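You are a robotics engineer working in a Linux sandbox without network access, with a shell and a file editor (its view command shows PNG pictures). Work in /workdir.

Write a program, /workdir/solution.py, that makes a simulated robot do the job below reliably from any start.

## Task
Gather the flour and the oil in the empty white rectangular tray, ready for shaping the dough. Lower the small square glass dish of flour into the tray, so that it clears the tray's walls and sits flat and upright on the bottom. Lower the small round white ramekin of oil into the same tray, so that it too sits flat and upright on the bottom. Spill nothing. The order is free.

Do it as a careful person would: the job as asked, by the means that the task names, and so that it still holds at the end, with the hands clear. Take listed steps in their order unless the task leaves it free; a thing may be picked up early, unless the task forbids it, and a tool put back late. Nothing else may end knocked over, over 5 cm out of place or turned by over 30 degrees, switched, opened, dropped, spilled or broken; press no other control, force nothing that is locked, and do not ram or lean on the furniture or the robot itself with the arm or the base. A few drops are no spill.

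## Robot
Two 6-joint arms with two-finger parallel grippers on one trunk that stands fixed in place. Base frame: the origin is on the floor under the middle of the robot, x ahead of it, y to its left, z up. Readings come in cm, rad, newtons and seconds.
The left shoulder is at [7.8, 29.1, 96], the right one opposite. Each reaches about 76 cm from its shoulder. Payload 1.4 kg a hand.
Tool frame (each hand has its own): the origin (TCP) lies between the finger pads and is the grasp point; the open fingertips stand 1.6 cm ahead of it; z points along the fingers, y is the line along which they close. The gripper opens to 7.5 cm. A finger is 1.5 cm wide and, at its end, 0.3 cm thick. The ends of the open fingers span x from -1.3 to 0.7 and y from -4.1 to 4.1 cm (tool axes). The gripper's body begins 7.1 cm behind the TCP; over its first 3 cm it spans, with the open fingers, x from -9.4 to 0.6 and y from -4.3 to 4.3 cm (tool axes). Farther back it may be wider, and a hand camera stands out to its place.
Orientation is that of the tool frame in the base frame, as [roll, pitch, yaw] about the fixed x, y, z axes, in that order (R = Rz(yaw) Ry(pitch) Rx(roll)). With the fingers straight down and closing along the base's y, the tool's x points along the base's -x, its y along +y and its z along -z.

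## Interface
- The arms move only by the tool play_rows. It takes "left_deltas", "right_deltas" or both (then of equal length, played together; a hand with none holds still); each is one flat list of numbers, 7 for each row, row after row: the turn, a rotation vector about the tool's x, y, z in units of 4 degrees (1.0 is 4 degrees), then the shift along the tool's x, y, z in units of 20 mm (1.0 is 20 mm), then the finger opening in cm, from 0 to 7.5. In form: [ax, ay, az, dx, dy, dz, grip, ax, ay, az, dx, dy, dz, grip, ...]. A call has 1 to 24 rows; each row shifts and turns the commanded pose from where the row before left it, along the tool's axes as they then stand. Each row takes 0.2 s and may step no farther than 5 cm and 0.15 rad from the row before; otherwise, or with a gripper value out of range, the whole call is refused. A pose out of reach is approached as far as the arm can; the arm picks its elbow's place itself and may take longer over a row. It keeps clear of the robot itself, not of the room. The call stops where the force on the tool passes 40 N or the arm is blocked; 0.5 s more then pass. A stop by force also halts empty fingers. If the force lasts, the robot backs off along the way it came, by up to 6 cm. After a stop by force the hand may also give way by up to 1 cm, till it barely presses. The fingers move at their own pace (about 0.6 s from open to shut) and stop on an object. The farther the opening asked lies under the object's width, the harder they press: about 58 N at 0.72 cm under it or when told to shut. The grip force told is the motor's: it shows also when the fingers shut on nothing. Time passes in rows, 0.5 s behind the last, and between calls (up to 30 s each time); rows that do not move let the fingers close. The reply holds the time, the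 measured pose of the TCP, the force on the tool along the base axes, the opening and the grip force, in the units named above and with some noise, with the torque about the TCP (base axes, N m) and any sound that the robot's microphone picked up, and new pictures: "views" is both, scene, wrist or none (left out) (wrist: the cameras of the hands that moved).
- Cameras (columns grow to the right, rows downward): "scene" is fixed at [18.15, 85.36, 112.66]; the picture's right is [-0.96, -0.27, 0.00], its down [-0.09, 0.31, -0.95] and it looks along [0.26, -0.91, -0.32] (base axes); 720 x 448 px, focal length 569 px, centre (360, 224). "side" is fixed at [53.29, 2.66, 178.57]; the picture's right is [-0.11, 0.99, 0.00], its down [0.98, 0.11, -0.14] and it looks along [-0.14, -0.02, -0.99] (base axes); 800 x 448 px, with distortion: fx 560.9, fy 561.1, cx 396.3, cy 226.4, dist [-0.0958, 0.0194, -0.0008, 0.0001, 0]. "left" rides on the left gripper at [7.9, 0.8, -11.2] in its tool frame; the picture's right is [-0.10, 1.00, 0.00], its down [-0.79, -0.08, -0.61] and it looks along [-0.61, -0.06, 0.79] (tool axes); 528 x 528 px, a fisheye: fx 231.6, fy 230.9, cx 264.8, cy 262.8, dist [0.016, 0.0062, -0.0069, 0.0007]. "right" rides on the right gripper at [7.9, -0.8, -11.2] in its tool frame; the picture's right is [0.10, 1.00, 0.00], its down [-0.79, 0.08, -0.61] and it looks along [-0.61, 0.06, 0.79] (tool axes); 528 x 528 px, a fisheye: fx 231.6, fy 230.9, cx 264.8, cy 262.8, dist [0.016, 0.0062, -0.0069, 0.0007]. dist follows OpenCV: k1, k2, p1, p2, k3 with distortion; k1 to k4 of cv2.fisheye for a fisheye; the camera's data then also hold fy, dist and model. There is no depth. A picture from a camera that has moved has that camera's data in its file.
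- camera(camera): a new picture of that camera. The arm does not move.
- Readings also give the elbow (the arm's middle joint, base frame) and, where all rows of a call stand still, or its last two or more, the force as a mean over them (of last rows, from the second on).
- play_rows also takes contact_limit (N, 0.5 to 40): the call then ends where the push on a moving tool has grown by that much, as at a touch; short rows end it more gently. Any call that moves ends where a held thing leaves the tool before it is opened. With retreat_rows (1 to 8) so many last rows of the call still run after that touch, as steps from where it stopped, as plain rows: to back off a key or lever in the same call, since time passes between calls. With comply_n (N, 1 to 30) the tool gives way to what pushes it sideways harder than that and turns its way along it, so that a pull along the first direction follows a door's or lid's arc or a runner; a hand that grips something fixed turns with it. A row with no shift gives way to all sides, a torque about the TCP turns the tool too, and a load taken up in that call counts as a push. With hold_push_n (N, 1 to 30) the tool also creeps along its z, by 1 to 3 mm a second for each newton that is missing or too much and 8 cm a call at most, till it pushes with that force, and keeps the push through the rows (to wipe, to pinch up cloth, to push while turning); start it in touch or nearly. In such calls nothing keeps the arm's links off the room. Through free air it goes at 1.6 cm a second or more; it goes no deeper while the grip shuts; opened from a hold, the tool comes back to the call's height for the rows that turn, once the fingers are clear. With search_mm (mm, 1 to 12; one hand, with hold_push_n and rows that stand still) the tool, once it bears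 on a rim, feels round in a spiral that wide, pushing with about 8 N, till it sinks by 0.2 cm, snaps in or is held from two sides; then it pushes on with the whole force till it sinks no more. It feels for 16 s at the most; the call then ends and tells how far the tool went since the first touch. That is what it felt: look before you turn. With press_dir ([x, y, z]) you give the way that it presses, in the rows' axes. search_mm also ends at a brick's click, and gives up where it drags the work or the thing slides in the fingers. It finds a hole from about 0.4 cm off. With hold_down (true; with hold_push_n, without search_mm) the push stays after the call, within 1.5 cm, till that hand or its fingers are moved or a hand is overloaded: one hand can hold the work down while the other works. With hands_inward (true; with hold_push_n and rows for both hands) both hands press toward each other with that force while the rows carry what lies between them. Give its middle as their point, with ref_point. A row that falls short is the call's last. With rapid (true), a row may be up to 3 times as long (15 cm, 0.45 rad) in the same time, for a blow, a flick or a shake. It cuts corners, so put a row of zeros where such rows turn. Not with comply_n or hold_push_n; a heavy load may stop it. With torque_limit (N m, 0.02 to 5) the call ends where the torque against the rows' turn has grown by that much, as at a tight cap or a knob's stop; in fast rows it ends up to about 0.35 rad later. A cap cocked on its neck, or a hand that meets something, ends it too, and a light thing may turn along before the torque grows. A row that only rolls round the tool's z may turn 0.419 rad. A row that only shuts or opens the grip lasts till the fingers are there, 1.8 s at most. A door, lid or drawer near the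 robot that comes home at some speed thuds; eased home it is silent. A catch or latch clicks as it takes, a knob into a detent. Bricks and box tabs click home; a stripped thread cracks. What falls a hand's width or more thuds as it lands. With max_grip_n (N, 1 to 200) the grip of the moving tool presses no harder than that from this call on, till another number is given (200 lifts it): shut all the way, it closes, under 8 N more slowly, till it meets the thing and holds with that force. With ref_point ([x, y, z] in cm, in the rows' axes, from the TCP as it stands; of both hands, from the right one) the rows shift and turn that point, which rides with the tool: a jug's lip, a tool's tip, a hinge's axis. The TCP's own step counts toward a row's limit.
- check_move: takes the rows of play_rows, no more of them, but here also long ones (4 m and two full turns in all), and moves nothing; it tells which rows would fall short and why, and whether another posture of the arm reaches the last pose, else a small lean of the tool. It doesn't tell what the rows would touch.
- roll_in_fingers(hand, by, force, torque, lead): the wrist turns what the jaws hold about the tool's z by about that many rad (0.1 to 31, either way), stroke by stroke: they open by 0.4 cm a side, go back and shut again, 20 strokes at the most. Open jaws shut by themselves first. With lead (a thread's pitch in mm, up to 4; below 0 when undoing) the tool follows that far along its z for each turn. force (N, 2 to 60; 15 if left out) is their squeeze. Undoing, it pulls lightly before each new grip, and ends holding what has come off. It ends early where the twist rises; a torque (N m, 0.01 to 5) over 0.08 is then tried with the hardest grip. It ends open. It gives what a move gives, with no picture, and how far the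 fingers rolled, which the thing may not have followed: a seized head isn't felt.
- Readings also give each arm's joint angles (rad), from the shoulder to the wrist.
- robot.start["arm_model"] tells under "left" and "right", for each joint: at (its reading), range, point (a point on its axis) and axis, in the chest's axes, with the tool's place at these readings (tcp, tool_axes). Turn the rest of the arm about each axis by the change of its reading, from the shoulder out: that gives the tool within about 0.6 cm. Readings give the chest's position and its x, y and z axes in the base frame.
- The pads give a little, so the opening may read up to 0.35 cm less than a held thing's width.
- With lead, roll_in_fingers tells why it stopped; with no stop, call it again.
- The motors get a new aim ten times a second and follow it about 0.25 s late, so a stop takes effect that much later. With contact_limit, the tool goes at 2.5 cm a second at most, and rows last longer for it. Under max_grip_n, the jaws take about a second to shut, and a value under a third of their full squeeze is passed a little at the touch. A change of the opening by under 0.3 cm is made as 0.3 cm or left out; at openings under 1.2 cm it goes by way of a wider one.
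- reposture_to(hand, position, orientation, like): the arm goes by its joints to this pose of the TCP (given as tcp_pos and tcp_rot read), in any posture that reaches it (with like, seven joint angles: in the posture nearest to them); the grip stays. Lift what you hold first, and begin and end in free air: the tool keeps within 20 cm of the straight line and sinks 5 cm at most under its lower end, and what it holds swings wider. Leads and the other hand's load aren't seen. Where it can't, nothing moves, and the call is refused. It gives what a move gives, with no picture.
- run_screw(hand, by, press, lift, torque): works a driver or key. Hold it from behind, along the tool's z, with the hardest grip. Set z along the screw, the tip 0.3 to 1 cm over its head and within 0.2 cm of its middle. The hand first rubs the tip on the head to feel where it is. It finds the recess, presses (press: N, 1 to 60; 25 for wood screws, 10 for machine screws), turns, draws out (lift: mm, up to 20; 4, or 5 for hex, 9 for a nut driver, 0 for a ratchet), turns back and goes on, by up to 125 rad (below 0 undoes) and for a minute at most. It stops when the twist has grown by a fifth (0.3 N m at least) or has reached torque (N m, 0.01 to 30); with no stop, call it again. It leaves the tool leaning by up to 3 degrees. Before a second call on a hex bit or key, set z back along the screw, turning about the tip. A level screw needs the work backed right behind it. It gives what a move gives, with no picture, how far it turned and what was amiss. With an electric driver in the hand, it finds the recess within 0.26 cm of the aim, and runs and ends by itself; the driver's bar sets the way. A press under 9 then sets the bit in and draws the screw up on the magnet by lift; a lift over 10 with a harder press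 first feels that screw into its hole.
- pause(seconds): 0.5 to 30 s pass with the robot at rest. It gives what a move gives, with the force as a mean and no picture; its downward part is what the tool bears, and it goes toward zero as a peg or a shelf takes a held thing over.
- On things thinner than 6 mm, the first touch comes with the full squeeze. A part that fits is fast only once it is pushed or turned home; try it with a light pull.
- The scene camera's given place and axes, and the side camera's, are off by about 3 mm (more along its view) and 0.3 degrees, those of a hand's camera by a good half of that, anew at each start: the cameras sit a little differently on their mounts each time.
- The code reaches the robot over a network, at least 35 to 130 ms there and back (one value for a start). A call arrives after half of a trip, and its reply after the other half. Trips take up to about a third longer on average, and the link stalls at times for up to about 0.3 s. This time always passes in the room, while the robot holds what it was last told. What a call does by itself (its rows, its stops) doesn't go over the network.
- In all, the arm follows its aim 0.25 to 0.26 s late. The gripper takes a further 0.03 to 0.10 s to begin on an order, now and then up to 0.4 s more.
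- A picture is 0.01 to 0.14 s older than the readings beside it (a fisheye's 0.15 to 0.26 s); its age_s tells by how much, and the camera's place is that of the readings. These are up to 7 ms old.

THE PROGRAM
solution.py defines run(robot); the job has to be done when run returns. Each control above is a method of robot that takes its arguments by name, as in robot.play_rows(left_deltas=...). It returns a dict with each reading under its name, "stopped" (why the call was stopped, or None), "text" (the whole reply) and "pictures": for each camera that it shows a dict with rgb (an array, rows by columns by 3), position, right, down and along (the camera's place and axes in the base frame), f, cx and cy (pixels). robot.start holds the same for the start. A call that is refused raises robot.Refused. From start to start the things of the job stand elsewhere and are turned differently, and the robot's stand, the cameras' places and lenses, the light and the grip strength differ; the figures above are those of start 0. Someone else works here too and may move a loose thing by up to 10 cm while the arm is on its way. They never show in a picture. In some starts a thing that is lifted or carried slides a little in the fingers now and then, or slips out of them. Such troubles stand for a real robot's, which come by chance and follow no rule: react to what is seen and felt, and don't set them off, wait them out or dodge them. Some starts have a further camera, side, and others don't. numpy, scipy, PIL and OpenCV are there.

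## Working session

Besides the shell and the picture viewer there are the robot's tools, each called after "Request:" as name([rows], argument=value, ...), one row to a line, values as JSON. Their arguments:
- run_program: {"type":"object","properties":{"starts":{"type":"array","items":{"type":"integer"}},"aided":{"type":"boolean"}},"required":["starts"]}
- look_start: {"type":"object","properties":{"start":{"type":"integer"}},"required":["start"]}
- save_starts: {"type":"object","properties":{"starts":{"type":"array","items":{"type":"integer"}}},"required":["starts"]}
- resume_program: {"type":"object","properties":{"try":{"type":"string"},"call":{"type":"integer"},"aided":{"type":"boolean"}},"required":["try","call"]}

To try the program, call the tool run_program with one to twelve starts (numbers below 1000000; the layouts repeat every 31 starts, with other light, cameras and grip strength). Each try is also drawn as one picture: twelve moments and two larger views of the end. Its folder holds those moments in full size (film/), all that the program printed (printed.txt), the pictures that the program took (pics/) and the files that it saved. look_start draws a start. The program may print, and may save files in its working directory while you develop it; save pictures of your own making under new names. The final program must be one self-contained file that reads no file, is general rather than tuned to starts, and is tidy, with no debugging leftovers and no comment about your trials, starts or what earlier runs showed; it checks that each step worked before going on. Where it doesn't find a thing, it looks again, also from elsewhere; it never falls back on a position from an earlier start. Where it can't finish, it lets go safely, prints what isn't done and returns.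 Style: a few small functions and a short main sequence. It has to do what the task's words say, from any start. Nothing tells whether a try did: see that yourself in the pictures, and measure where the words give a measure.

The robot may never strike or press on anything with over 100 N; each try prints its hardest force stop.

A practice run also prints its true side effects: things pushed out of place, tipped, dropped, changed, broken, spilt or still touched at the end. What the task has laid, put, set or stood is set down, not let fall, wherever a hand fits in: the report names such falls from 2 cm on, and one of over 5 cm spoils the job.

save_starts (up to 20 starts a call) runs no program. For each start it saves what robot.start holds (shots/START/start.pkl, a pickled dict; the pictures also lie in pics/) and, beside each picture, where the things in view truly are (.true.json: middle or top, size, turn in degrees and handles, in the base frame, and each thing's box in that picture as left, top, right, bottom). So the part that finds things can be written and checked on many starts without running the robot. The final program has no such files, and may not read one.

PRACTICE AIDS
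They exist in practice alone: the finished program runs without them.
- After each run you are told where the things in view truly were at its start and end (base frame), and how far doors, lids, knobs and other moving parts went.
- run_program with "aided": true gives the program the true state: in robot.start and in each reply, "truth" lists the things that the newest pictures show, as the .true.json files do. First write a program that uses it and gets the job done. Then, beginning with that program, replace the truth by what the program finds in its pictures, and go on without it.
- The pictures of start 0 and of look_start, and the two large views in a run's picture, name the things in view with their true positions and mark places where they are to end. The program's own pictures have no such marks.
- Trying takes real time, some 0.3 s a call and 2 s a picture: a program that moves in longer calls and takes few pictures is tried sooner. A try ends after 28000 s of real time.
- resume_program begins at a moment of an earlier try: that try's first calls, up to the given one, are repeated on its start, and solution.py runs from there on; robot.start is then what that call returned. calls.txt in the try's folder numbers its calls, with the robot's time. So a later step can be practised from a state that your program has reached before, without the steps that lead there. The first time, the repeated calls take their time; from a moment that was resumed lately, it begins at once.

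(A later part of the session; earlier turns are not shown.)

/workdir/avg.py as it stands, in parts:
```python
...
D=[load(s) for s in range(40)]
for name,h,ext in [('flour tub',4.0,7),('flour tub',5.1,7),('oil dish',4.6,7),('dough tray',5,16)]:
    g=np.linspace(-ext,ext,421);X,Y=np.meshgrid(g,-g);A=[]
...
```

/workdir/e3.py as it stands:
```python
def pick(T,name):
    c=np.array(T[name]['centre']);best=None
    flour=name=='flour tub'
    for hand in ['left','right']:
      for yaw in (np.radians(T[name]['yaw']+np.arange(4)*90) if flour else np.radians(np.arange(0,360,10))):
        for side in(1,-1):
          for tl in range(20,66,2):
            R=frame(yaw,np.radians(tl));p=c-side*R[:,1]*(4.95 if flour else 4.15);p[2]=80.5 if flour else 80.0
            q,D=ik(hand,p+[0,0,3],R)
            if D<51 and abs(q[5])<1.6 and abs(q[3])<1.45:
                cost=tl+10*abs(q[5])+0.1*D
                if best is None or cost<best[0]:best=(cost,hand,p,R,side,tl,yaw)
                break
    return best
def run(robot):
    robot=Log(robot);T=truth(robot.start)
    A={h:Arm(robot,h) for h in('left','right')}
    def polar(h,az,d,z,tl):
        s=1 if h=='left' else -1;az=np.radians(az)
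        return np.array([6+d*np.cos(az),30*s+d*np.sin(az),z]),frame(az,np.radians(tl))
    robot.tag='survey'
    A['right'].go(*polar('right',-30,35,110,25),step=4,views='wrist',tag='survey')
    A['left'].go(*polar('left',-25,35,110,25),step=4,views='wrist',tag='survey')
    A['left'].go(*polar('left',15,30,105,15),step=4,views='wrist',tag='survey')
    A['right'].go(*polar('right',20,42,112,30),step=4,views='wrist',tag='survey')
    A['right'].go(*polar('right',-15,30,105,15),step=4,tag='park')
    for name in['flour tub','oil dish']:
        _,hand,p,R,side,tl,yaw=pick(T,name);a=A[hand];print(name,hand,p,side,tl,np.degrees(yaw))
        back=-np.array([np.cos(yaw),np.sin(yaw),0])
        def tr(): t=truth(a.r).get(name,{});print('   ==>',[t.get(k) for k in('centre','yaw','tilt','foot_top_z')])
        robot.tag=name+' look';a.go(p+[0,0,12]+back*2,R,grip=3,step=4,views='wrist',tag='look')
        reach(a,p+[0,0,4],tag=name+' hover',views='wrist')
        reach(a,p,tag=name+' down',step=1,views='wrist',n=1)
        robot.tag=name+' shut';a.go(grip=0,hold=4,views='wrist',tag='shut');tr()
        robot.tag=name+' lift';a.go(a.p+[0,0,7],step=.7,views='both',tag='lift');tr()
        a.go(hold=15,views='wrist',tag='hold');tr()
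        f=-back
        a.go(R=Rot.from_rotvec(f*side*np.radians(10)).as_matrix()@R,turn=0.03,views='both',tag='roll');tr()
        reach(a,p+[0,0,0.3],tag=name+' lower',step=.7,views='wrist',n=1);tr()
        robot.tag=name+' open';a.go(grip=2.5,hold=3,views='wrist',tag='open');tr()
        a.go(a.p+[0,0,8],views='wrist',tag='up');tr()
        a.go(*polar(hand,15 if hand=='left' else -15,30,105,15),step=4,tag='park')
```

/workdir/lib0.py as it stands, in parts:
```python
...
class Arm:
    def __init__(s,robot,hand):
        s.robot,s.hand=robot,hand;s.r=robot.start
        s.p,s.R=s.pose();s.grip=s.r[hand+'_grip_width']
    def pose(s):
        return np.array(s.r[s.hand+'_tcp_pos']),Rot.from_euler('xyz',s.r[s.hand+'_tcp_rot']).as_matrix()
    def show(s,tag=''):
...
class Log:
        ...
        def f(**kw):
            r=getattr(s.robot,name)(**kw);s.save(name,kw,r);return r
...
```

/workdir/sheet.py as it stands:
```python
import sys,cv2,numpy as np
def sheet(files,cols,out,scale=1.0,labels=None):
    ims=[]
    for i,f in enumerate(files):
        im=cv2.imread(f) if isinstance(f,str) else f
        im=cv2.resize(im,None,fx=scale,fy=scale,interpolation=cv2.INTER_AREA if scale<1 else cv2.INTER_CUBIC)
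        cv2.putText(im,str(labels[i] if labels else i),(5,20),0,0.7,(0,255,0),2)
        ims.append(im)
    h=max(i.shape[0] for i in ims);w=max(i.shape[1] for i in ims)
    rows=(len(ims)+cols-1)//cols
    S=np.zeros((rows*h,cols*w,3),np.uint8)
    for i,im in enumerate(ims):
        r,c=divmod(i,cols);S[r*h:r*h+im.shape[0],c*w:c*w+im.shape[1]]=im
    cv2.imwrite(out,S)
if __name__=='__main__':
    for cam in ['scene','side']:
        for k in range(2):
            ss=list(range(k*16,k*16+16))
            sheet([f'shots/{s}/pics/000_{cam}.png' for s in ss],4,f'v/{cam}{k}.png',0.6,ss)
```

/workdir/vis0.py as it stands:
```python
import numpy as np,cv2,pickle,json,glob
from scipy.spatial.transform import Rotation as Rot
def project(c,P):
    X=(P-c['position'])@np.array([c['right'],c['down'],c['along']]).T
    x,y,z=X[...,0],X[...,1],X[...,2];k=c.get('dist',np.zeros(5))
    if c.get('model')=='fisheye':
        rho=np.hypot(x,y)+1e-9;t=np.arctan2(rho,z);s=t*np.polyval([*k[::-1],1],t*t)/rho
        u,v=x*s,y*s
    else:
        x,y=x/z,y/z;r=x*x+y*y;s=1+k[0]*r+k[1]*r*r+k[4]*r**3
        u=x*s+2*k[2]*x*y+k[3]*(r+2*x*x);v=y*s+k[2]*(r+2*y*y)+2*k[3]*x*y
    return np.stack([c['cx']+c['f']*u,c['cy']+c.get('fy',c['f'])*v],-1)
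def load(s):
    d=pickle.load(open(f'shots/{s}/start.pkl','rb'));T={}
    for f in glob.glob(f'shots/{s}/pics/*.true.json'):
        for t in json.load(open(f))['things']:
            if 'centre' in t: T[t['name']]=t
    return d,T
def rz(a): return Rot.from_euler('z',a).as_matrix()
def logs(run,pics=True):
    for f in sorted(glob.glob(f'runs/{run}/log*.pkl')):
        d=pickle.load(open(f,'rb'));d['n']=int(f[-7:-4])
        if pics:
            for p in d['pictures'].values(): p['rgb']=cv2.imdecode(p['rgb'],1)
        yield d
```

View /workdir/v/g.png

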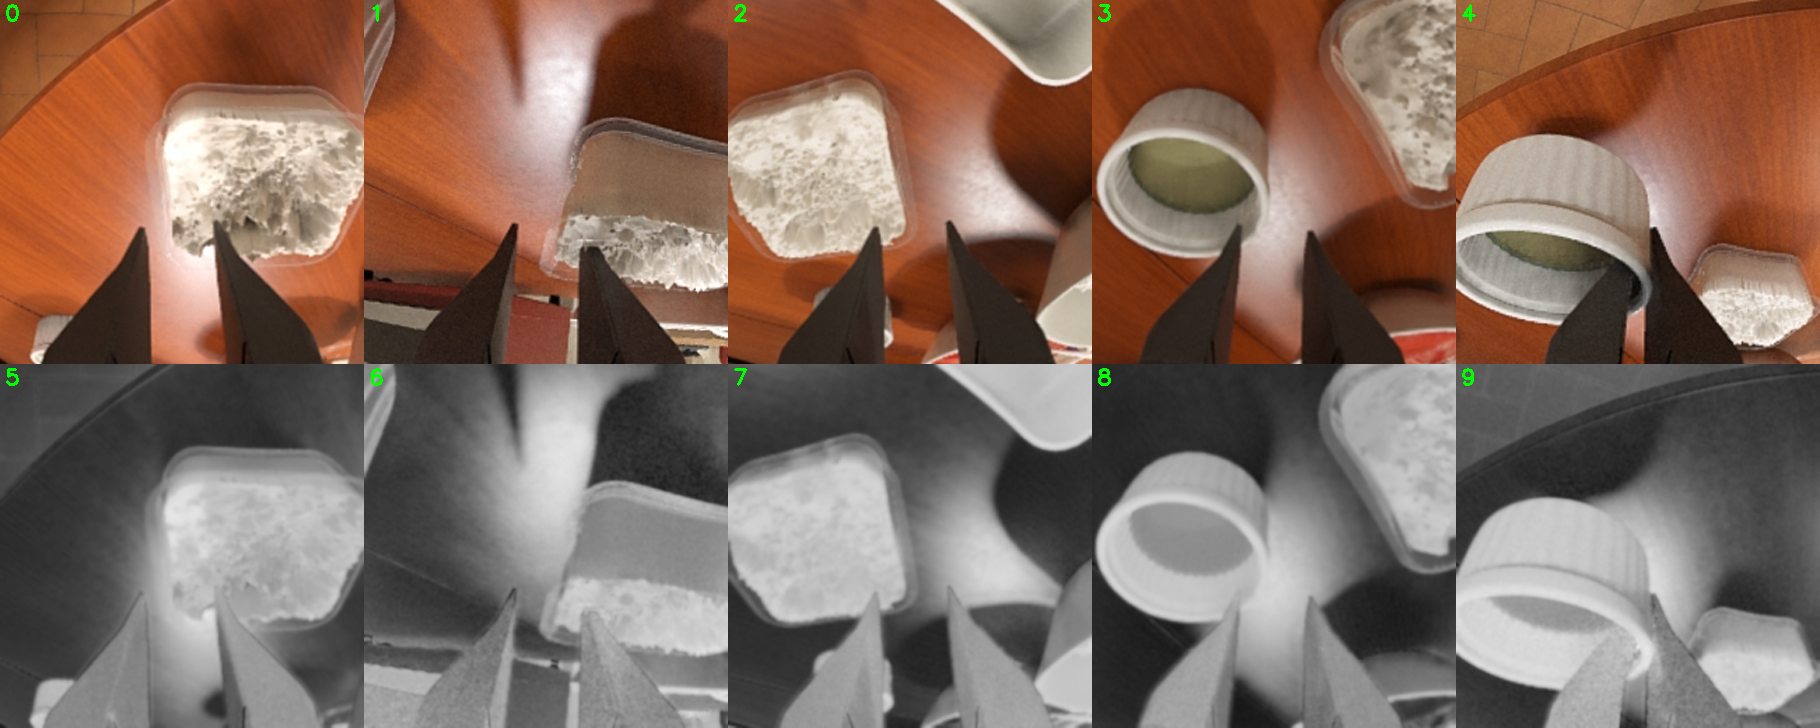

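```bash
cd /workdir; cat > vis1.py <<'E'
from vis0 import *
from collections import namedtuple
TABLE=76.0
UP=np.array([0,0,1.])
Body=namedtuple('Body','half corner taper bottom top trust')
SH={'flour tub':[Body((4.65,4.7),1.6,0.3,0.6,4.2,(1,.4)),Body((5.3,5.4),2.2,0.7,0.0,5.1,(.6,.6))],
    'oil dish':[Body((4.47,4.47),4.47,0.3,0.0,4.5,(1,1))],
    'dough tray':[Body((8.5,14.0),2.0,0.0,0.0,5.0,(1,1))]}
def turn(w): return Rot.from_rotvec(w).as_matrix()
def ring(body,count=64):
    a,b=np.array(body.half)-body.corner
    ang=np.repeat(np.arange(33)*np.pi/16,2)
    side=np.clip((np.arange(66)-1)//16,0,3)
    ang=np.concatenate([np.linspace(k,k+1,9)*np.pi/2 for k in range(4)]+[[2*np.pi]])
    cen=np.repeat([[a,b],[-a,b],[-a,-b],[a,-b],[a,b]],[9,9,9,9,1],0)
    P=cen+body.corner*np.c_[np.cos(ang),np.sin(ang)]
    s=np.r_[0,np.cumsum(np.linalg.norm(np.diff(P,axis=0),axis=1)+1e-9)]
    t=(np.arange(count)+.5)/count*s[-1];an=np.interp(t,s,ang)
    return np.c_[np.interp(t,s,P[:,0]),np.interp(t,s,P[:,1]),np.zeros(count)],np.c_[np.cos(an),np.sin(an),np.zeros(count)]
def outline(shape,eye):
    pts,tan,wt=[],[],[]
    for b in shape:
        P,n=ring(b);top=P+UP*b.top;bot=P-b.taper*n+UP*b.bottom
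        facing=((n*(b.top-b.bottom)-UP*b.taper)*(eye-top)).sum(1)>0
        pts.append(np.where(facing[:,None],bot,top));tan.append(np.cross(UP,n));wt.append(np.where(facing,*b.trust))
        for k in np.flatnonzero(facing!=np.roll(facing,1)):
            k=k if not facing[k] else k-1
            u=np.linspace(.15,.85,6)[:,None];pts.append(bot[k]+u*(top[k]-bot[k]));tan.append(np.tile((top[k]-bot[k])/5,(6,1)));wt.append(np.full(6,b.trust[0]))
    return np.vstack(pts),np.vstack(tan),np.concatenate(wt)
FE=[1.0,0.5]
class View:
    def __init__(s,r,name):
        c=s.cam=r['pictures'][name];f=cv2.GaussianBlur(c['rgb'].astype(np.float32),(0,0),0.7)+6
        s.pale=(FE[0]*f[...,1]+FE[1]*f[...,2])/sum(FE)/f[...,0];s.eye=np.array(c['position'])
        m=np.ones(s.pale.shape,np.uint8);s.tcp=None
        if name in('left','right'):
            s.tcp=np.array(r[name+'_tcp_pos']);s.R=Rot.from_euler('xyz',r[name+'_tcp_rot']).as_matrix();g=r[name+'_grip_width']/2
            m[:]=0;cv2.circle(m,(264,264),255,1,-1);m[325:]=0
            for sg in(1,-1):
                P=np.array([[x,sg*(g+y),z] for x,y,z in [(.7,0,1.6),(-.8,0,1.6),(.7,.3,1.6),(-.8,.3,1.6),(-6,0,-4.5),(.7,0,-5.6),(.7,3.3,-5.6),(.7,2.7,-3.8)]])
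                hull=cv2.convexHull(project(c,P@s.R.T+s.tcp).astype(np.int32));cv2.fillConvexPoly(m,hull,0)
            m=cv2.erode(m,np.ones((7,7),np.uint8))
        s.free=m.astype(np.float32)
    def sample(s,img,uv):
        return cv2.remap(img,(uv-.5).astype(np.float32).reshape(len(uv),-1,2),None,cv2.INTER_LINEAR)
def edges(v,shape,p,R,width):
    P,T,wt=outline(shape,R.T@(v.eye-p));W=P@R.T+p
    uv=project(v.cam,W);t=project(v.cam,W+.05*T@R.T)-uv
    n=np.c_[t[:,1],-t[:,0]]/(np.linalg.norm(t,axis=1)[:,None]+1e-9)
    n*=np.sign((n*(uv-project(v.cam,p+R[:,2]*2.5))).sum(1))[:,None]
    off=np.linspace(-2.5,2.5,41)*width;d=max(1.0,width/3)
    line=uv[:,None]+off[:,None]*n[:,None]
    g=v.sample(v.pale,line-d*n[:,None])-v.sample(v.pale,line+d*n[:,None])
    ok=v.sample(v.free,line-d*n[:,None])*v.sample(v.free,line+d*n[:,None])
    seen=ok[:,20]>.99
    e=np.clip(g,0,None)**2*(ok>.99)*np.exp(-.5*(off/width)**2)
    shift=(e*off).sum(1)/(e.sum(1)+1e-9);q=np.sqrt(e.max(1));q=q*q/(q*q+.06**2)
    return P,uv+n*shift[:,None],n,wt*seen,q,shift
def fit(v,shape,p,R,prior,start=1.5,its=14):
    px=v.cam['f']/np.linalg.norm(v.eye-p)
    for width in np.geomspace(max(start*px,1.5),1.2,its):
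        P,aim,n,wt,q,shift=edges(v,shape,p,R,width)
        w=np.sqrt(wt*q/(1+(shift/width)**2))/(1+width*0.7)
        def res(x):
            p2,R2=p+x[:3],turn(x[3:])@R
            return np.r_[w*((project(v.cam,P@R2.T+p2)-aim)*n).sum(1),prior(p2,R2)]
        r0=res(np.zeros(6));J=np.stack([(res(e*1e-4)-r0)/1e-4 for e in np.eye(6)],1)
        x=-1.3*np.linalg.solve(J.T@J+np.diag([.05]*3+[5]*3),J.T@r0)
        p,R=p+x[:3],turn(x[3:])@R
    P,aim,n,wt,q,shift=edges(v,shape,p,R,1.0)
    return p,R,(wt*q/(1+(shift/1.5)**2)).sum()/(wt.sum()+1e-9),(wt>0).mean()
def standing(v,tilt=.06,dz=.5):
    o=v.eye if v.tcp is None else v.tcp
    return lambda p,R:np.r_[R[:2,2]/tilt,(R[:,2]@(o-p)-(o[2]-TABLE))/dz]
def draw(v,shape,p,R,im=None,k=2):
    if im is None:
        im=cv2.resize((v.cam['rgb']*(0.6+0.4*v.free[...,None])).astype(np.uint8)[...,::-1],None,fx=k,fy=k,interpolation=cv2.INTER_CUBIC)
    P,aim,n,wt,q,shift=edges(v,shape,p,R,1.0)
    for u,qq,w in zip(project(v.cam,P@R.T+p),q,wt):
        cv2.circle(im,tuple(int(x) for x in u*k),1,(0,255,0) if qq>.5 and w else (255,0,0),-1)
    return im
E
cat > t1.py <<'E'
from vis1 import *
from sheet import sheet
import sys,time
np.set_printoptions(precision=1,suppress=True,linewidth=200,sign=' ')
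ims=[]
for s in [0,4,6,10]:
  for d in logs(f'005_start{s}'):
    if not d.get('truth'):continue
    T={t['name']:t for t in d['truth'] if 'centre' in t}
    for h in('left','right'):
      if h in d['pictures']:
        v=View(d,h)
        for name in SH:
          if name not in T or T[name]['tilt']>0: continue
          if d['tag'] in('start','survey'):
              if name!='dough tray':continue
          elif not(d['tag'].startswith(name) and d['tag'].split()[-1] in('look','hover','down')):continue
          t=T[name];p0=np.array([*t['centre'][:2],76.]);R0=rz(np.radians(t['yaw']))
          p,R,sc,seen=fit(v,SH[name],p0,R0,standing(v),start=2.5,its=20)
          if seen<.6:continue
          if name=='oil dish': E=Rot.align_vectors([UP],[R[:,2]])[0].as_matrix()
          else: E=R0@R.T
          dt=p0+E@(v.tcp-p)-v.tcp
          w=np.degrees(Rot.from_matrix(E).as_rotvec())
          print(s,h[0],'%-16s'%d['tag'],'%.2f %.2f'%(sc,seen),'dt',dt,'w',w,'tool',v.R.T@w)
          if d['tag'].split()[-1] in('hover','down'): ims.append(draw(v,SH[name],p,R)[140:660,250:810])
sheet(ims[:12],4,'v/g.png',0.8)
E
python3 t1.py
```

```text
0 l survey           0.87 1.00 dt [-0.4  1.3 -0.5] w [-1.7  2.   3.5] tool [ 0.8  1.1 -4.2]
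0 l survey           0.80 0.92 dt [ 0.2 -0.4  0. ] w [-1.3  1.5  2.3] tool [ 0.2  1.7 -2.4]
0 r survey           0.90 1.00 dt [-0.3 -0.9 -0.2] w [-0.9  1.2 -0.8] tool [ 0.8  1.4  0.5]
0 l flour tub look   0.44 1.00 dt [-1.3  1.7  0.5] w [ 0.4 -1.6 -1.5] tool [-0.6 -1.2  1.8]
0 l flour tub hover  0.39 0.91 dt [-0.   0.9  0.2] w [ 0.3  0.5  3.4] tool [-1.2  0.6 -3.1]
0 l flour tub down   0.33 0.77 dt [ 0.3  0.9 -0.1] w [-1.5  1.4  3.3] tool [ 0.6  0.4 -3.8]
0 r oil dish look    0.94 1.00 dt [ 0.4 -0.4 -0.7] w [ 0.5  2.1  0. ] tool [-0.8  2.   0.3]
0 r oil dish hover   0.94 0.89 dt [ 0.2 -0.2 -0.6] w [ 0.5  1.6  0. ] tool [-0.7  1.5  0.3]
0 r oil dish down    0.92 0.82 dt [ 0.2 -0.2 -0.5] w [ 0.3  1.6  0. ] tool [-0.5  1.5  0.2]
4 l survey           0.95 0.75 dt [ 0.4 -0.9 -0.1] w [-0.4 -0.6 -0.2] tool [ 0.2 -0.8  0.2]
4 l survey           0.89 0.86 dt [-1.7 -0.2 -0. ] w [-0.2 -4.6 -1.3] tool [ 1.7 -4.4  0.9]
4 r survey           0.93 0.71 dt [-0.4 -1.5 -0.1] w [-2.5  1.7 -0.5] tool [ 1.8  2.5 -0.4]
4 r flour tub look   0.34 1.00 dt [-1.  -0.8 -0.4] w [-5.1  3.3 -0.9] tool [ 3.3  4.6 -2.3]
4 r flour tub hover  0.33 0.82 dt [-0.1  0.8 -1.3] w [-3.7  0.7 -3.1] tool [ 4.6  1.8 -0.3]
4 r flour tub down   0.34 0.77 dt [ 0.3  1.3 -1.1] w [-3.   1.9 -2.1] tool [ 3.1  2.7 -0.4]
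4 r oil dish look    0.69 1.00 dt [ 0.  -0.6 -0.6] w [-1.1  2.6  0. ] tool [ 0.2  2.8 -0.1]
4 r oil dish hover   0.70 0.87 dt [-0.  -0.3 -0.8] w [-1.3  2.7  0. ] tool [ 0.3  3.  -0.1]
4 r oil dish down    0.77 0.80 dt [-0.  -0.2 -0.7] w [-1.8  2.4  0. ] tool [ 0.8  2.8 -0.4]
6 l survey           0.85 1.00 dt [-2.3 -1.4 -0.2] w [ 0.1 -0.3  0.9] tool [-0.5 -0.2 -0.8]
6 r survey           0.94 0.70 dt [-0.6  0.1 -0.4] w [-1.7  1.1  0.2] tool [ 1.   1.6 -0.8]
6 r flour tub look   0.56 1.00 dt [-0.1  0.4 -0. ] w [-0.4  2.9  0.1] tool [-0.3  3.  -0.1]
6 r flour tub hover  0.44 0.91 dt [-0.1  0.2 -0. ] w [ 0.9  2.4  0.2] tool [-1.4  2.1  0.3]
6 r flour tub down   0.41 0.86 dt [-0.1  0.2  0.1] w [ 0.5  3.   0.3] tool [-1.1  2.8  0.1]
6 r oil dish look    0.80 1.00 dt [-0.4  0.7 -0.6] w [ 2.5  0.8  0. ] tool [-1.7  2.   0.6]
6 r oil dish hover   0.72 0.86 dt [-0.   0.5 -0.4] w [ 2.8  0.8  0. ] tool [-1.9  2.1  0.7]
6 r oil dish down    0.73 0.79 dt [-0.   0.7 -0.2] w [ 2.8  1.1  0. ] tool [-1.8  2.3  0.7]
10 l survey           0.93 0.70 dt [-0.2  0.5 -0.6] w [ 0.8  1.5 -1.8] tool [ 0.6  1.7  1.7]
10 l survey           0.95 0.79 dt [-0.3 -0.9 -0.1] w [-0.2  0.5 -2.6] tool [ 0.8  0.5  2.5]
10 l flour tub look   0.56 1.00 dt [-1.3  1.8 -0.2] w [-0.4 -0.4 -1.5] tool [ 0.9 -0.4  1.3]
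10 l flour tub hover  0.49 0.93 dt [-0.5  0.8 -0.2] w [-0.4  0.1 -2. ] tool [ 1.1  0.   1.7]
10 l flour tub down   0.37 0.83 dt [ 0.2  0.5 -0.1] w [ 0.8 -1.3 -4.1] tool [ 0.6 -1.2  4.2]
```

View /workdir/v/g.png

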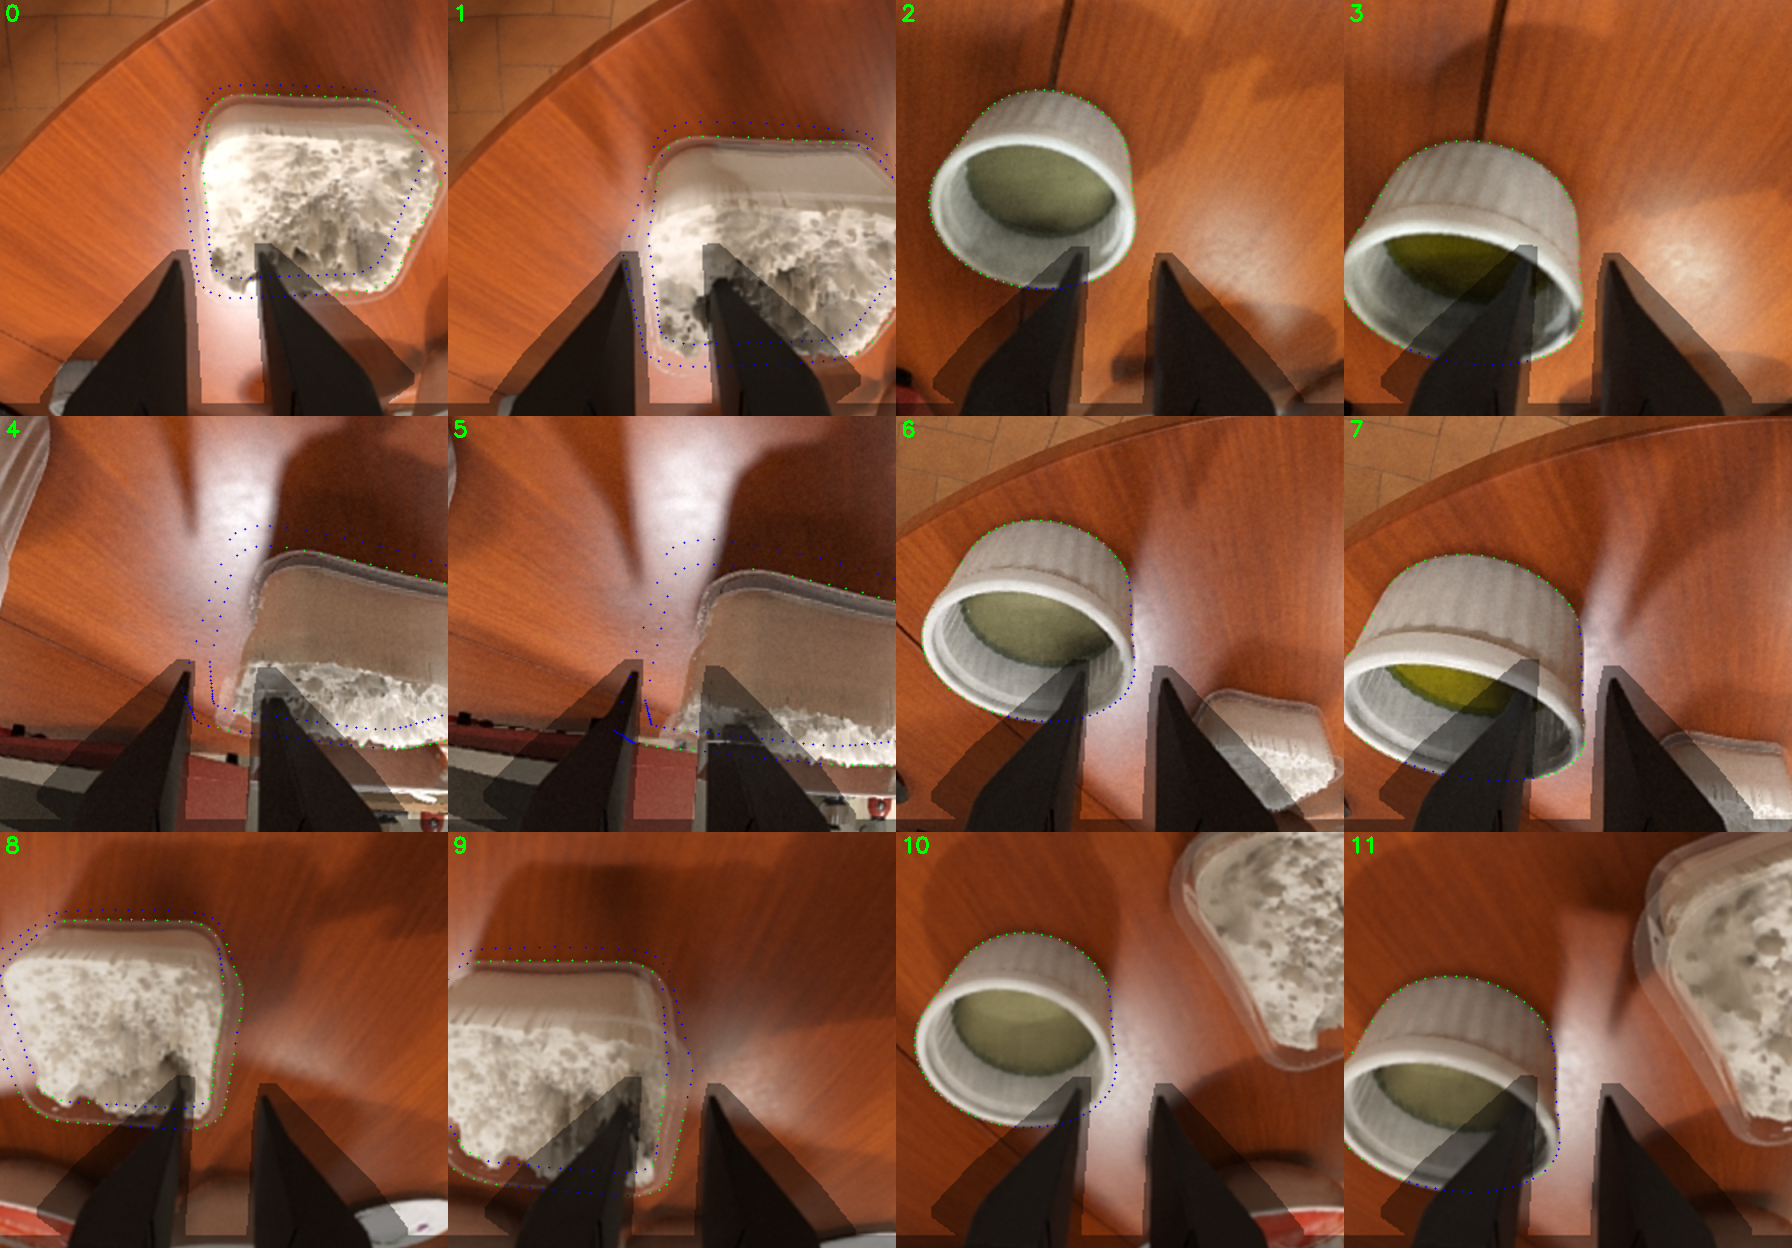

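```bash
cd /workdir; cat > t2.py <<'E'
from vis1 import *
from sheet import sheet
def feat(rgb,k):
    L=np.log(cv2.GaussianBlur(rgb.astype(np.float32),(0,0),0.9)+8);u=L[...,0]-L[...,1];v=L[...,2]-L[...,1]
    return -(u+k*np.maximum(0,u+v+0.05))
ims=[[],[],[]]
for s,tags in [(0,['flour tub hover']),(4,['flour tub hover']),(10,['flour tub hover']),(6,['oil dish hover']),(10,['survey'])]:
  for d in logs(f'005_start{s}'):
    if d['tag'] in tags and d['pictures'] and (d['tag']!='survey' or d['n']==4):
        p=[v for k,v in d['pictures'].items() if k in('left','right')][0]
        im=p['rgb'][70:330,164:424]
        for i,k in enumerate([1.5,3]): ims[i].append(cv2.cvtColor(((feat(im,k)+1.1+.2*k)/(1.2+.2*k)*255).clip(0,255).astype(np.uint8),cv2.COLOR_GRAY2BGR))
        break
# wall views
D=[load(s) for s in range(40)]
g=np.linspace(-7,7,260);X,Z=np.meshgrid(g,9.5-(g+7))
for k in range(4):
    A=[]
    for d,T in D:
        t=T['flour tub'];R=rz(np.radians(t['yaw'])+k*np.pi/2);c=d['pictures']['scene'];p=np.array([*t['centre'][:2],76])
        e=R.T@(c['position']-p)
        if e[1]>-0.75*np.hypot(e[0],e[1]) or np.linalg.norm(e)>85:continue
        P=np.stack([X,0*X-4.55,Z],-1)@R.T+p
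        A.append(cv2.remap(c['rgb'],(project(c,P)-.5).astype(np.float32),None,cv2.INTER_CUBIC).astype(np.float32))
    ref=np.median(A,0)
    for it in range(3):
        B=[]
        for im in A:
            m=cv2.matchTemplate(im[70:215,20:-20,2],ref[90:195,40:-40,2].astype(np.float32),cv2.TM_CCOEFF_NORMED);p=np.array(cv2.minMaxLoc(m)[3])-20
            B.append(cv2.warpAffine(im,np.float32([[1,0,-p[0]],[0,1,-p[1]]]),(260,260),borderMode=cv2.BORDER_REPLICATE))
        ref=np.mean(B,0)
    im=np.ascontiguousarray(ref.clip(0,255).astype(np.uint8)[...,::-1]);print(len(A))
    for v in range(-6,7):
        u=int(round((v+7)/14*259));cv2.line(im,(u,188),(u,194),(255,0,0))
    for z in range(6):
        u=int(round((9.5-z)/14*259));cv2.line(im,(126,u),(134,u),(255,0,0))
    ims[2].append(im)
sheet(ims[0]+ims[1]+ims[2],5,'v/g.png',1.4)
E
python3 t2.py
```

```text
2
5
1
4
```

View /workdir/v/g.png

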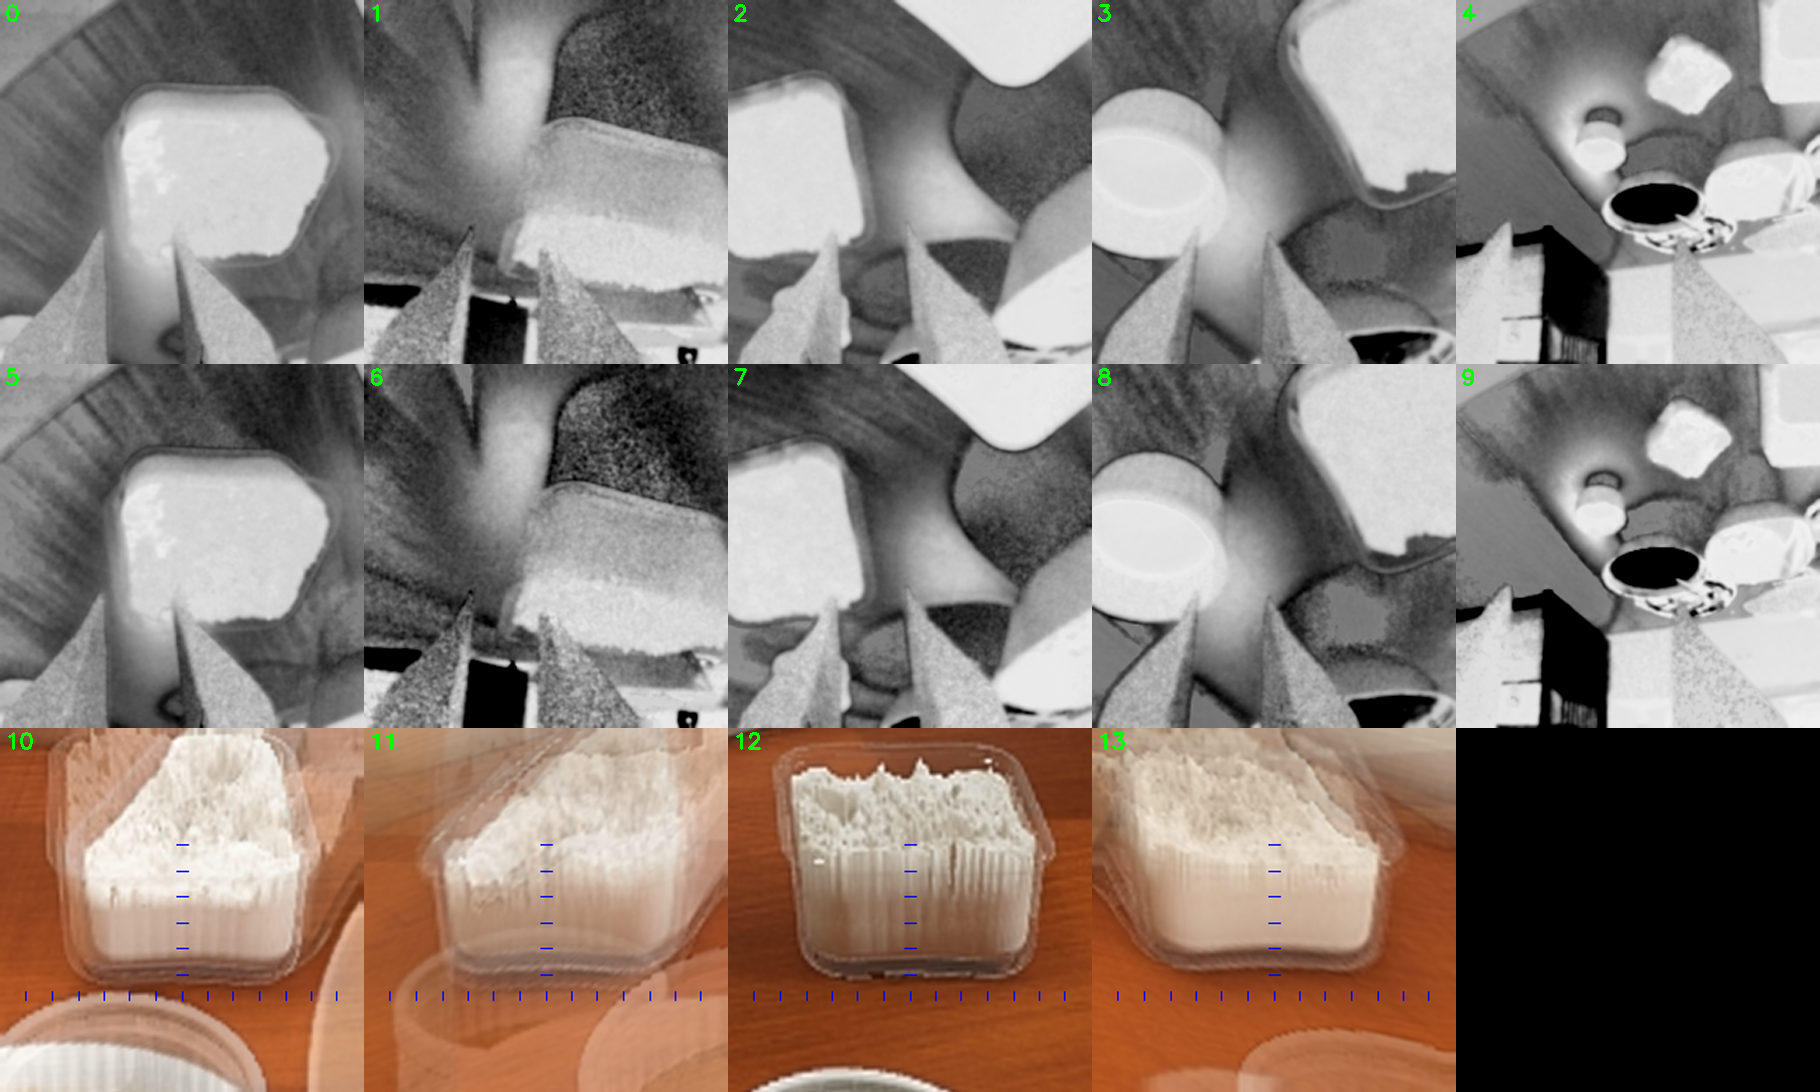

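```bash
cd /workdir; cat > vis2.py <<'E'
from vis0 import *
from collections import namedtuple
TABLE=76.0
UP=np.array([0,0,1.])
Body=namedtuple('Body','half corner taper bottom top trust')
SH={'flour tub':Body((4.65,4.7),1.6,0.4,0.5,4.25,(.6,.5)),
    'oil dish':Body((4.47,4.47),4.47,0.3,0.0,4.5,(1,1)),
    'dough tray':Body((8.5,14.0),2.0,0.0,0.0,5.0,(1,1))}
def turn(w): return Rot.from_rotvec(w).as_matrix()
from functools import cache
@cache
def ring(body,count=72):
    a,b=np.array(body.half)-body.corner
    ang=np.concatenate([np.linspace(k,k+1,9)*np.pi/2 for k in range(4)]+[[2*np.pi]])
    cen=np.repeat([[a,b],[-a,b],[-a,-b],[a,-b],[a,b]],[9,9,9,9,1],0)
    P=cen+body.corner*np.c_[np.cos(ang),np.sin(ang)]
    s=np.r_[0,np.cumsum(np.linalg.norm(np.diff(P,axis=0),axis=1)+1e-9)]
    t=(np.arange(count)+.5)/count*s[-1];an=np.interp(t,s,ang)
    return np.c_[np.interp(t,s,P[:,0]),np.interp(t,s,P[:,1]),np.zeros(count)],np.c_[np.cos(an),np.sin(an),np.zeros(count)]
def outline(b,eye):
    P,n=ring(b);top=P+UP*b.top;bot=P-b.taper*n+UP*b.bottom
    facing=((n*(b.top-b.bottom)-UP*b.taper)*(eye-top)).sum(1)>0
    pts,tan,wt=[np.where(facing[:,None],bot,top)],[np.cross(UP,n)],[np.where(facing,*b.trust)]
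    for k in np.flatnonzero(facing!=np.roll(facing,1)):
        k=k if not facing[k] else k-1
        u=np.linspace(.1,.8,7)[:,None];pts.append(bot[k]+u*(top[k]-bot[k]));tan.append(np.tile((top[k]-bot[k])/5,(7,1)));wt.append(np.full(7,1.))
    return np.vstack(pts),np.vstack(tan),np.concatenate(wt)
PAR=dict(k=1.5,mid=.55,soft=.35,c=12,blur=.9,q=.08)
class View:
    def __init__(s,r,name):
        c=s.cam=r['pictures'][name];L=np.log(cv2.GaussianBlur(c['rgb'].astype(np.float32),(0,0),PAR['blur'])+PAR['c'])
        u=L[...,0]-L[...,1];v=L[...,2]-L[...,1]
        s.pale=.5+.5*np.tanh((PAR['mid']-u-PAR['k']*np.maximum(0,u+v+.05))/PAR['soft']);s.eye=np.array(c['position'])
        m=np.ones(s.pale.shape,np.uint8);s.tcp=None
        if name in('left','right'):
            s.tcp=np.array(r[name+'_tcp_pos']);s.R=Rot.from_euler('xyz',r[name+'_tcp_rot']).as_matrix();g=r[name+'_grip_width']/2
            m[:]=0;cv2.circle(m,(264,264),258,1,-1);m[330:]=0
            for sg in(1,-1):
                P=np.array([[x,sg*(g+y),z] for x,y,z in [(.7,0,1.6),(-.8,0,1.6),(.7,.3,1.6),(-.8,.3,1.6),(-6,0,-4.5),(.7,0,-5.6),(.7,2.7,-5.6),(.7,2.3,-3.8)]])
                hull=cv2.convexHull(project(c,P@s.R.T+s.tcp).astype(np.int32));cv2.fillConvexPoly(m,hull,0)
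            m=cv2.erode(m,np.ones((7,7),np.uint8))
        s.free=m.astype(np.float32)
    def sample(s,img,uv):
        return cv2.remap(img,(uv-.5).astype(np.float32).reshape(len(uv),-1,2),None,cv2.INTER_LINEAR)
def edges(v,shape,p,R,width):
    P,T,wt=outline(shape,R.T@(v.eye-p));W=P@R.T+p
    uv=project(v.cam,W);t=project(v.cam,W+.05*T@R.T)-uv
    n=np.c_[t[:,1],-t[:,0]]/(np.linalg.norm(t,axis=1)[:,None]+1e-9)
    n*=np.sign((n*(uv-project(v.cam,p+R[:,2]*2.5))).sum(1))[:,None]
    N=int(2.5*width)+1;off=np.arange(-N,N+1.)
    line=uv[:,None]+np.arange(-N-5,N+6)[:,None]*n[:,None]
    f=v.sample(v.pale,line);ok=v.sample(v.free,line)>.99
    g=1.6*(f[:,3:-7]-f[:,7:-3])-.6*(f[:,:-10]-f[:,10:])
    ok=ok[:,3:-7]&ok[:,7:-3];g=np.clip(np.minimum(g,f[:,3:-7]-f[:,7:-3]),0,None)*ok
    e=g**2/(g**2+.25**2)*np.exp(-.5*(off/width)**2)
    shift=(e*e*off).sum(1)/((e*e).sum(1)+1e-12);q=(g**2/(g**2+PAR['q']**2)*np.exp(-.5*(off/width)**2)).max(1)
    return P,uv+n*shift[:,None],n,wt*ok[:,N],q,shift
def fit(v,shape,p,R,prior,start=1.5,its=14):
    px=v.cam['f']/np.linalg.norm(v.eye-p);end=max(1.3,.13*px)
    for width in np.geomspace(max(start*px,end),end,its):
        P,aim,n,wt,q,shift=edges(v,shape,p,R,width)
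        w=np.sqrt(wt*q)/(width*1.2)
        def res(x):
            p2,R2=p+x[:3],turn(x[3:])@R
            return np.r_[w*((project(v.cam,P@R2.T+p2)-aim)*n).sum(1),prior(p2,R2)]
        r0=res(np.zeros(6));J=np.stack([(res(e*1e-4)-r0)/1e-4 for e in np.eye(6)],1)
        x=-1.2*np.linalg.solve(J.T@J+np.diag([.05]*3+[5]*3),J.T@r0)
        p,R=p+x[:3],turn(x[3:])@R
    P,aim,n,wt,q,shift=edges(v,shape,p,R,end)
    return p,R,(wt*q).sum()/(wt.sum()+1e-9),(wt>0).mean()
def standing(v,tilt=.05,dz=.5):
    o=v.eye if v.tcp is None else v.tcp
    return lambda p,R:np.r_[R[:2,2]/tilt,(R[:,2]@(o-p)-(o[2]-TABLE))/dz]
def draw(v,shape,p,R,im=None,k=2):
    if im is None:
        im=cv2.resize((v.cam['rgb']*(0.6+0.4*v.free[...,None])).astype(np.uint8)[...,::-1],None,fx=k,fy=k,interpolation=cv2.INTER_CUBIC)
    P,aim,n,wt,q,shift=edges(v,shape,p,R,1.5)
    for u,qq,w in zip(project(v.cam,P@R.T+p),q,wt):
        cv2.circle(im,tuple(int(x) for x in u*k),1,(0,255,0) if qq>.5 and w else (255,0,0),-1)
    return im
E
sed -i 's/from vis1/from vis2/; s/if d\[.tag.\].split()\[-1\] in(.hover.,.down.): ims/if name[0]=="f": ims/; s/ims\[:12\],4/ims[:12],4/; s/\[140:660,250:810\]/[100:660,250:810]/;s/start=2.5/start=1.5/' t1.py; python3 t1.py | grep -v survey
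```

```text
0 l flour tub look   0.82 1.00 dt [ 0.1  1.7 -0.9] w [-1.9  2.2  1.3] tool [ 2.1  0.9 -2.2]
0 l flour tub hover  0.76 0.91 dt [-0.   1.2 -1. ] w [-3.1  1.2  0.6] tool [ 2.8 -0.6 -1.7]
0 l flour tub down   0.65 0.81 dt [ 0.2  1.  -0.7] w [-3.6  4.1  0.1] tool [ 4.9  1.7 -2. ]
0 r oil dish look    0.98 1.00 dt [ 0.3 -0.4 -0.7] w [ 0.3  1.9  0. ] tool [-0.5  1.8  0.2]
0 r oil dish hover   0.98 0.90 dt [ 0.2 -0.2 -0.5] w [ 0.4  1.4  0. ] tool [-0.6  1.3  0.2]
0 r oil dish down    0.98 0.83 dt [ 0.1 -0.2 -0.4] w [ 0.2  1.5  0. ] tool [-0.5  1.4  0.2]
4 r flour tub look   0.59 1.00 dt [-0.9  0.1 -1.7] w [-7.6  2.7 -1.8] tool [ 5.7  4.8 -3.6]
4 r flour tub hover  0.61 0.86 dt [-0.1 -0.2 -0.7] w [-11.4   3.2   2.4] tool [ 5.2  6.5 -8.8]
4 r flour tub down   0.54 0.88 dt [-0.2 -0.1 -0.6] w [-0.9  0.7 -0.1] tool [ 0.5  0.9 -0.4]
4 r oil dish look    0.82 1.00 dt [-0.1 -0.6 -0.7] w [-1.1  2.1  0. ] tool [ 0.3  2.3 -0.1]
4 r oil dish hover   0.81 0.87 dt [-0.2 -0.3 -0.8] w [-1.5  2.   0. ] tool [ 0.7  2.4 -0.3]
4 r oil dish down    0.89 0.83 dt [-0.1 -0.2 -0.7] w [-2.   2.5  0. ] tool [ 0.9  3.  -0.5]
6 r flour tub look   0.87 1.00 dt [-0.6  0.4 -0.3] w [-0.7  1.5  1.5] tool [-0.1  1.6 -1.6]
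6 r flour tub hover  0.72 0.92 dt [-0.6  0.2 -0.5] w [-1.2  1.2  1.3] tool [ 0.4  1.4 -1.5]
6 r flour tub down   0.69 0.86 dt [-0.6  0.1 -0.2] w [-1.4  2.4  0.3] tool [ 0.7  2.6 -0.6]
6 r oil dish look    0.91 1.00 dt [-0.4  0.8 -0.5] w [ 2.3  1.1  0. ] tool [-1.3  2.1  0.5]
6 r oil dish hover   0.81 0.86 dt [-0.1  0.8 -0.3] w [ 2.   0.8  0. ] tool [-1.3  1.7  0.5]
6 r oil dish down    0.85 0.80 dt [-0.1  0.8 -0.2] w [ 2.5  1.1  0. ] tool [-1.5  2.2  0.6]
10 l flour tub look   0.88 1.00 dt [ 0.2  0.7 -1.1] w [ 2.   4.4 -0.6] tool [-1.5  4.6  1.1]
10 l flour tub hover  0.83 0.92 dt [ 0.1  0.1 -0.8] w [ 2.2  3.6 -2.4] tool [-1.   3.7  2.9]
10 l flour tub down   0.77 0.84 dt [-0.   0.4 -0.7] w [ 1.8  3.  -2. ] tool [-0.9  3.1  2.5]
```

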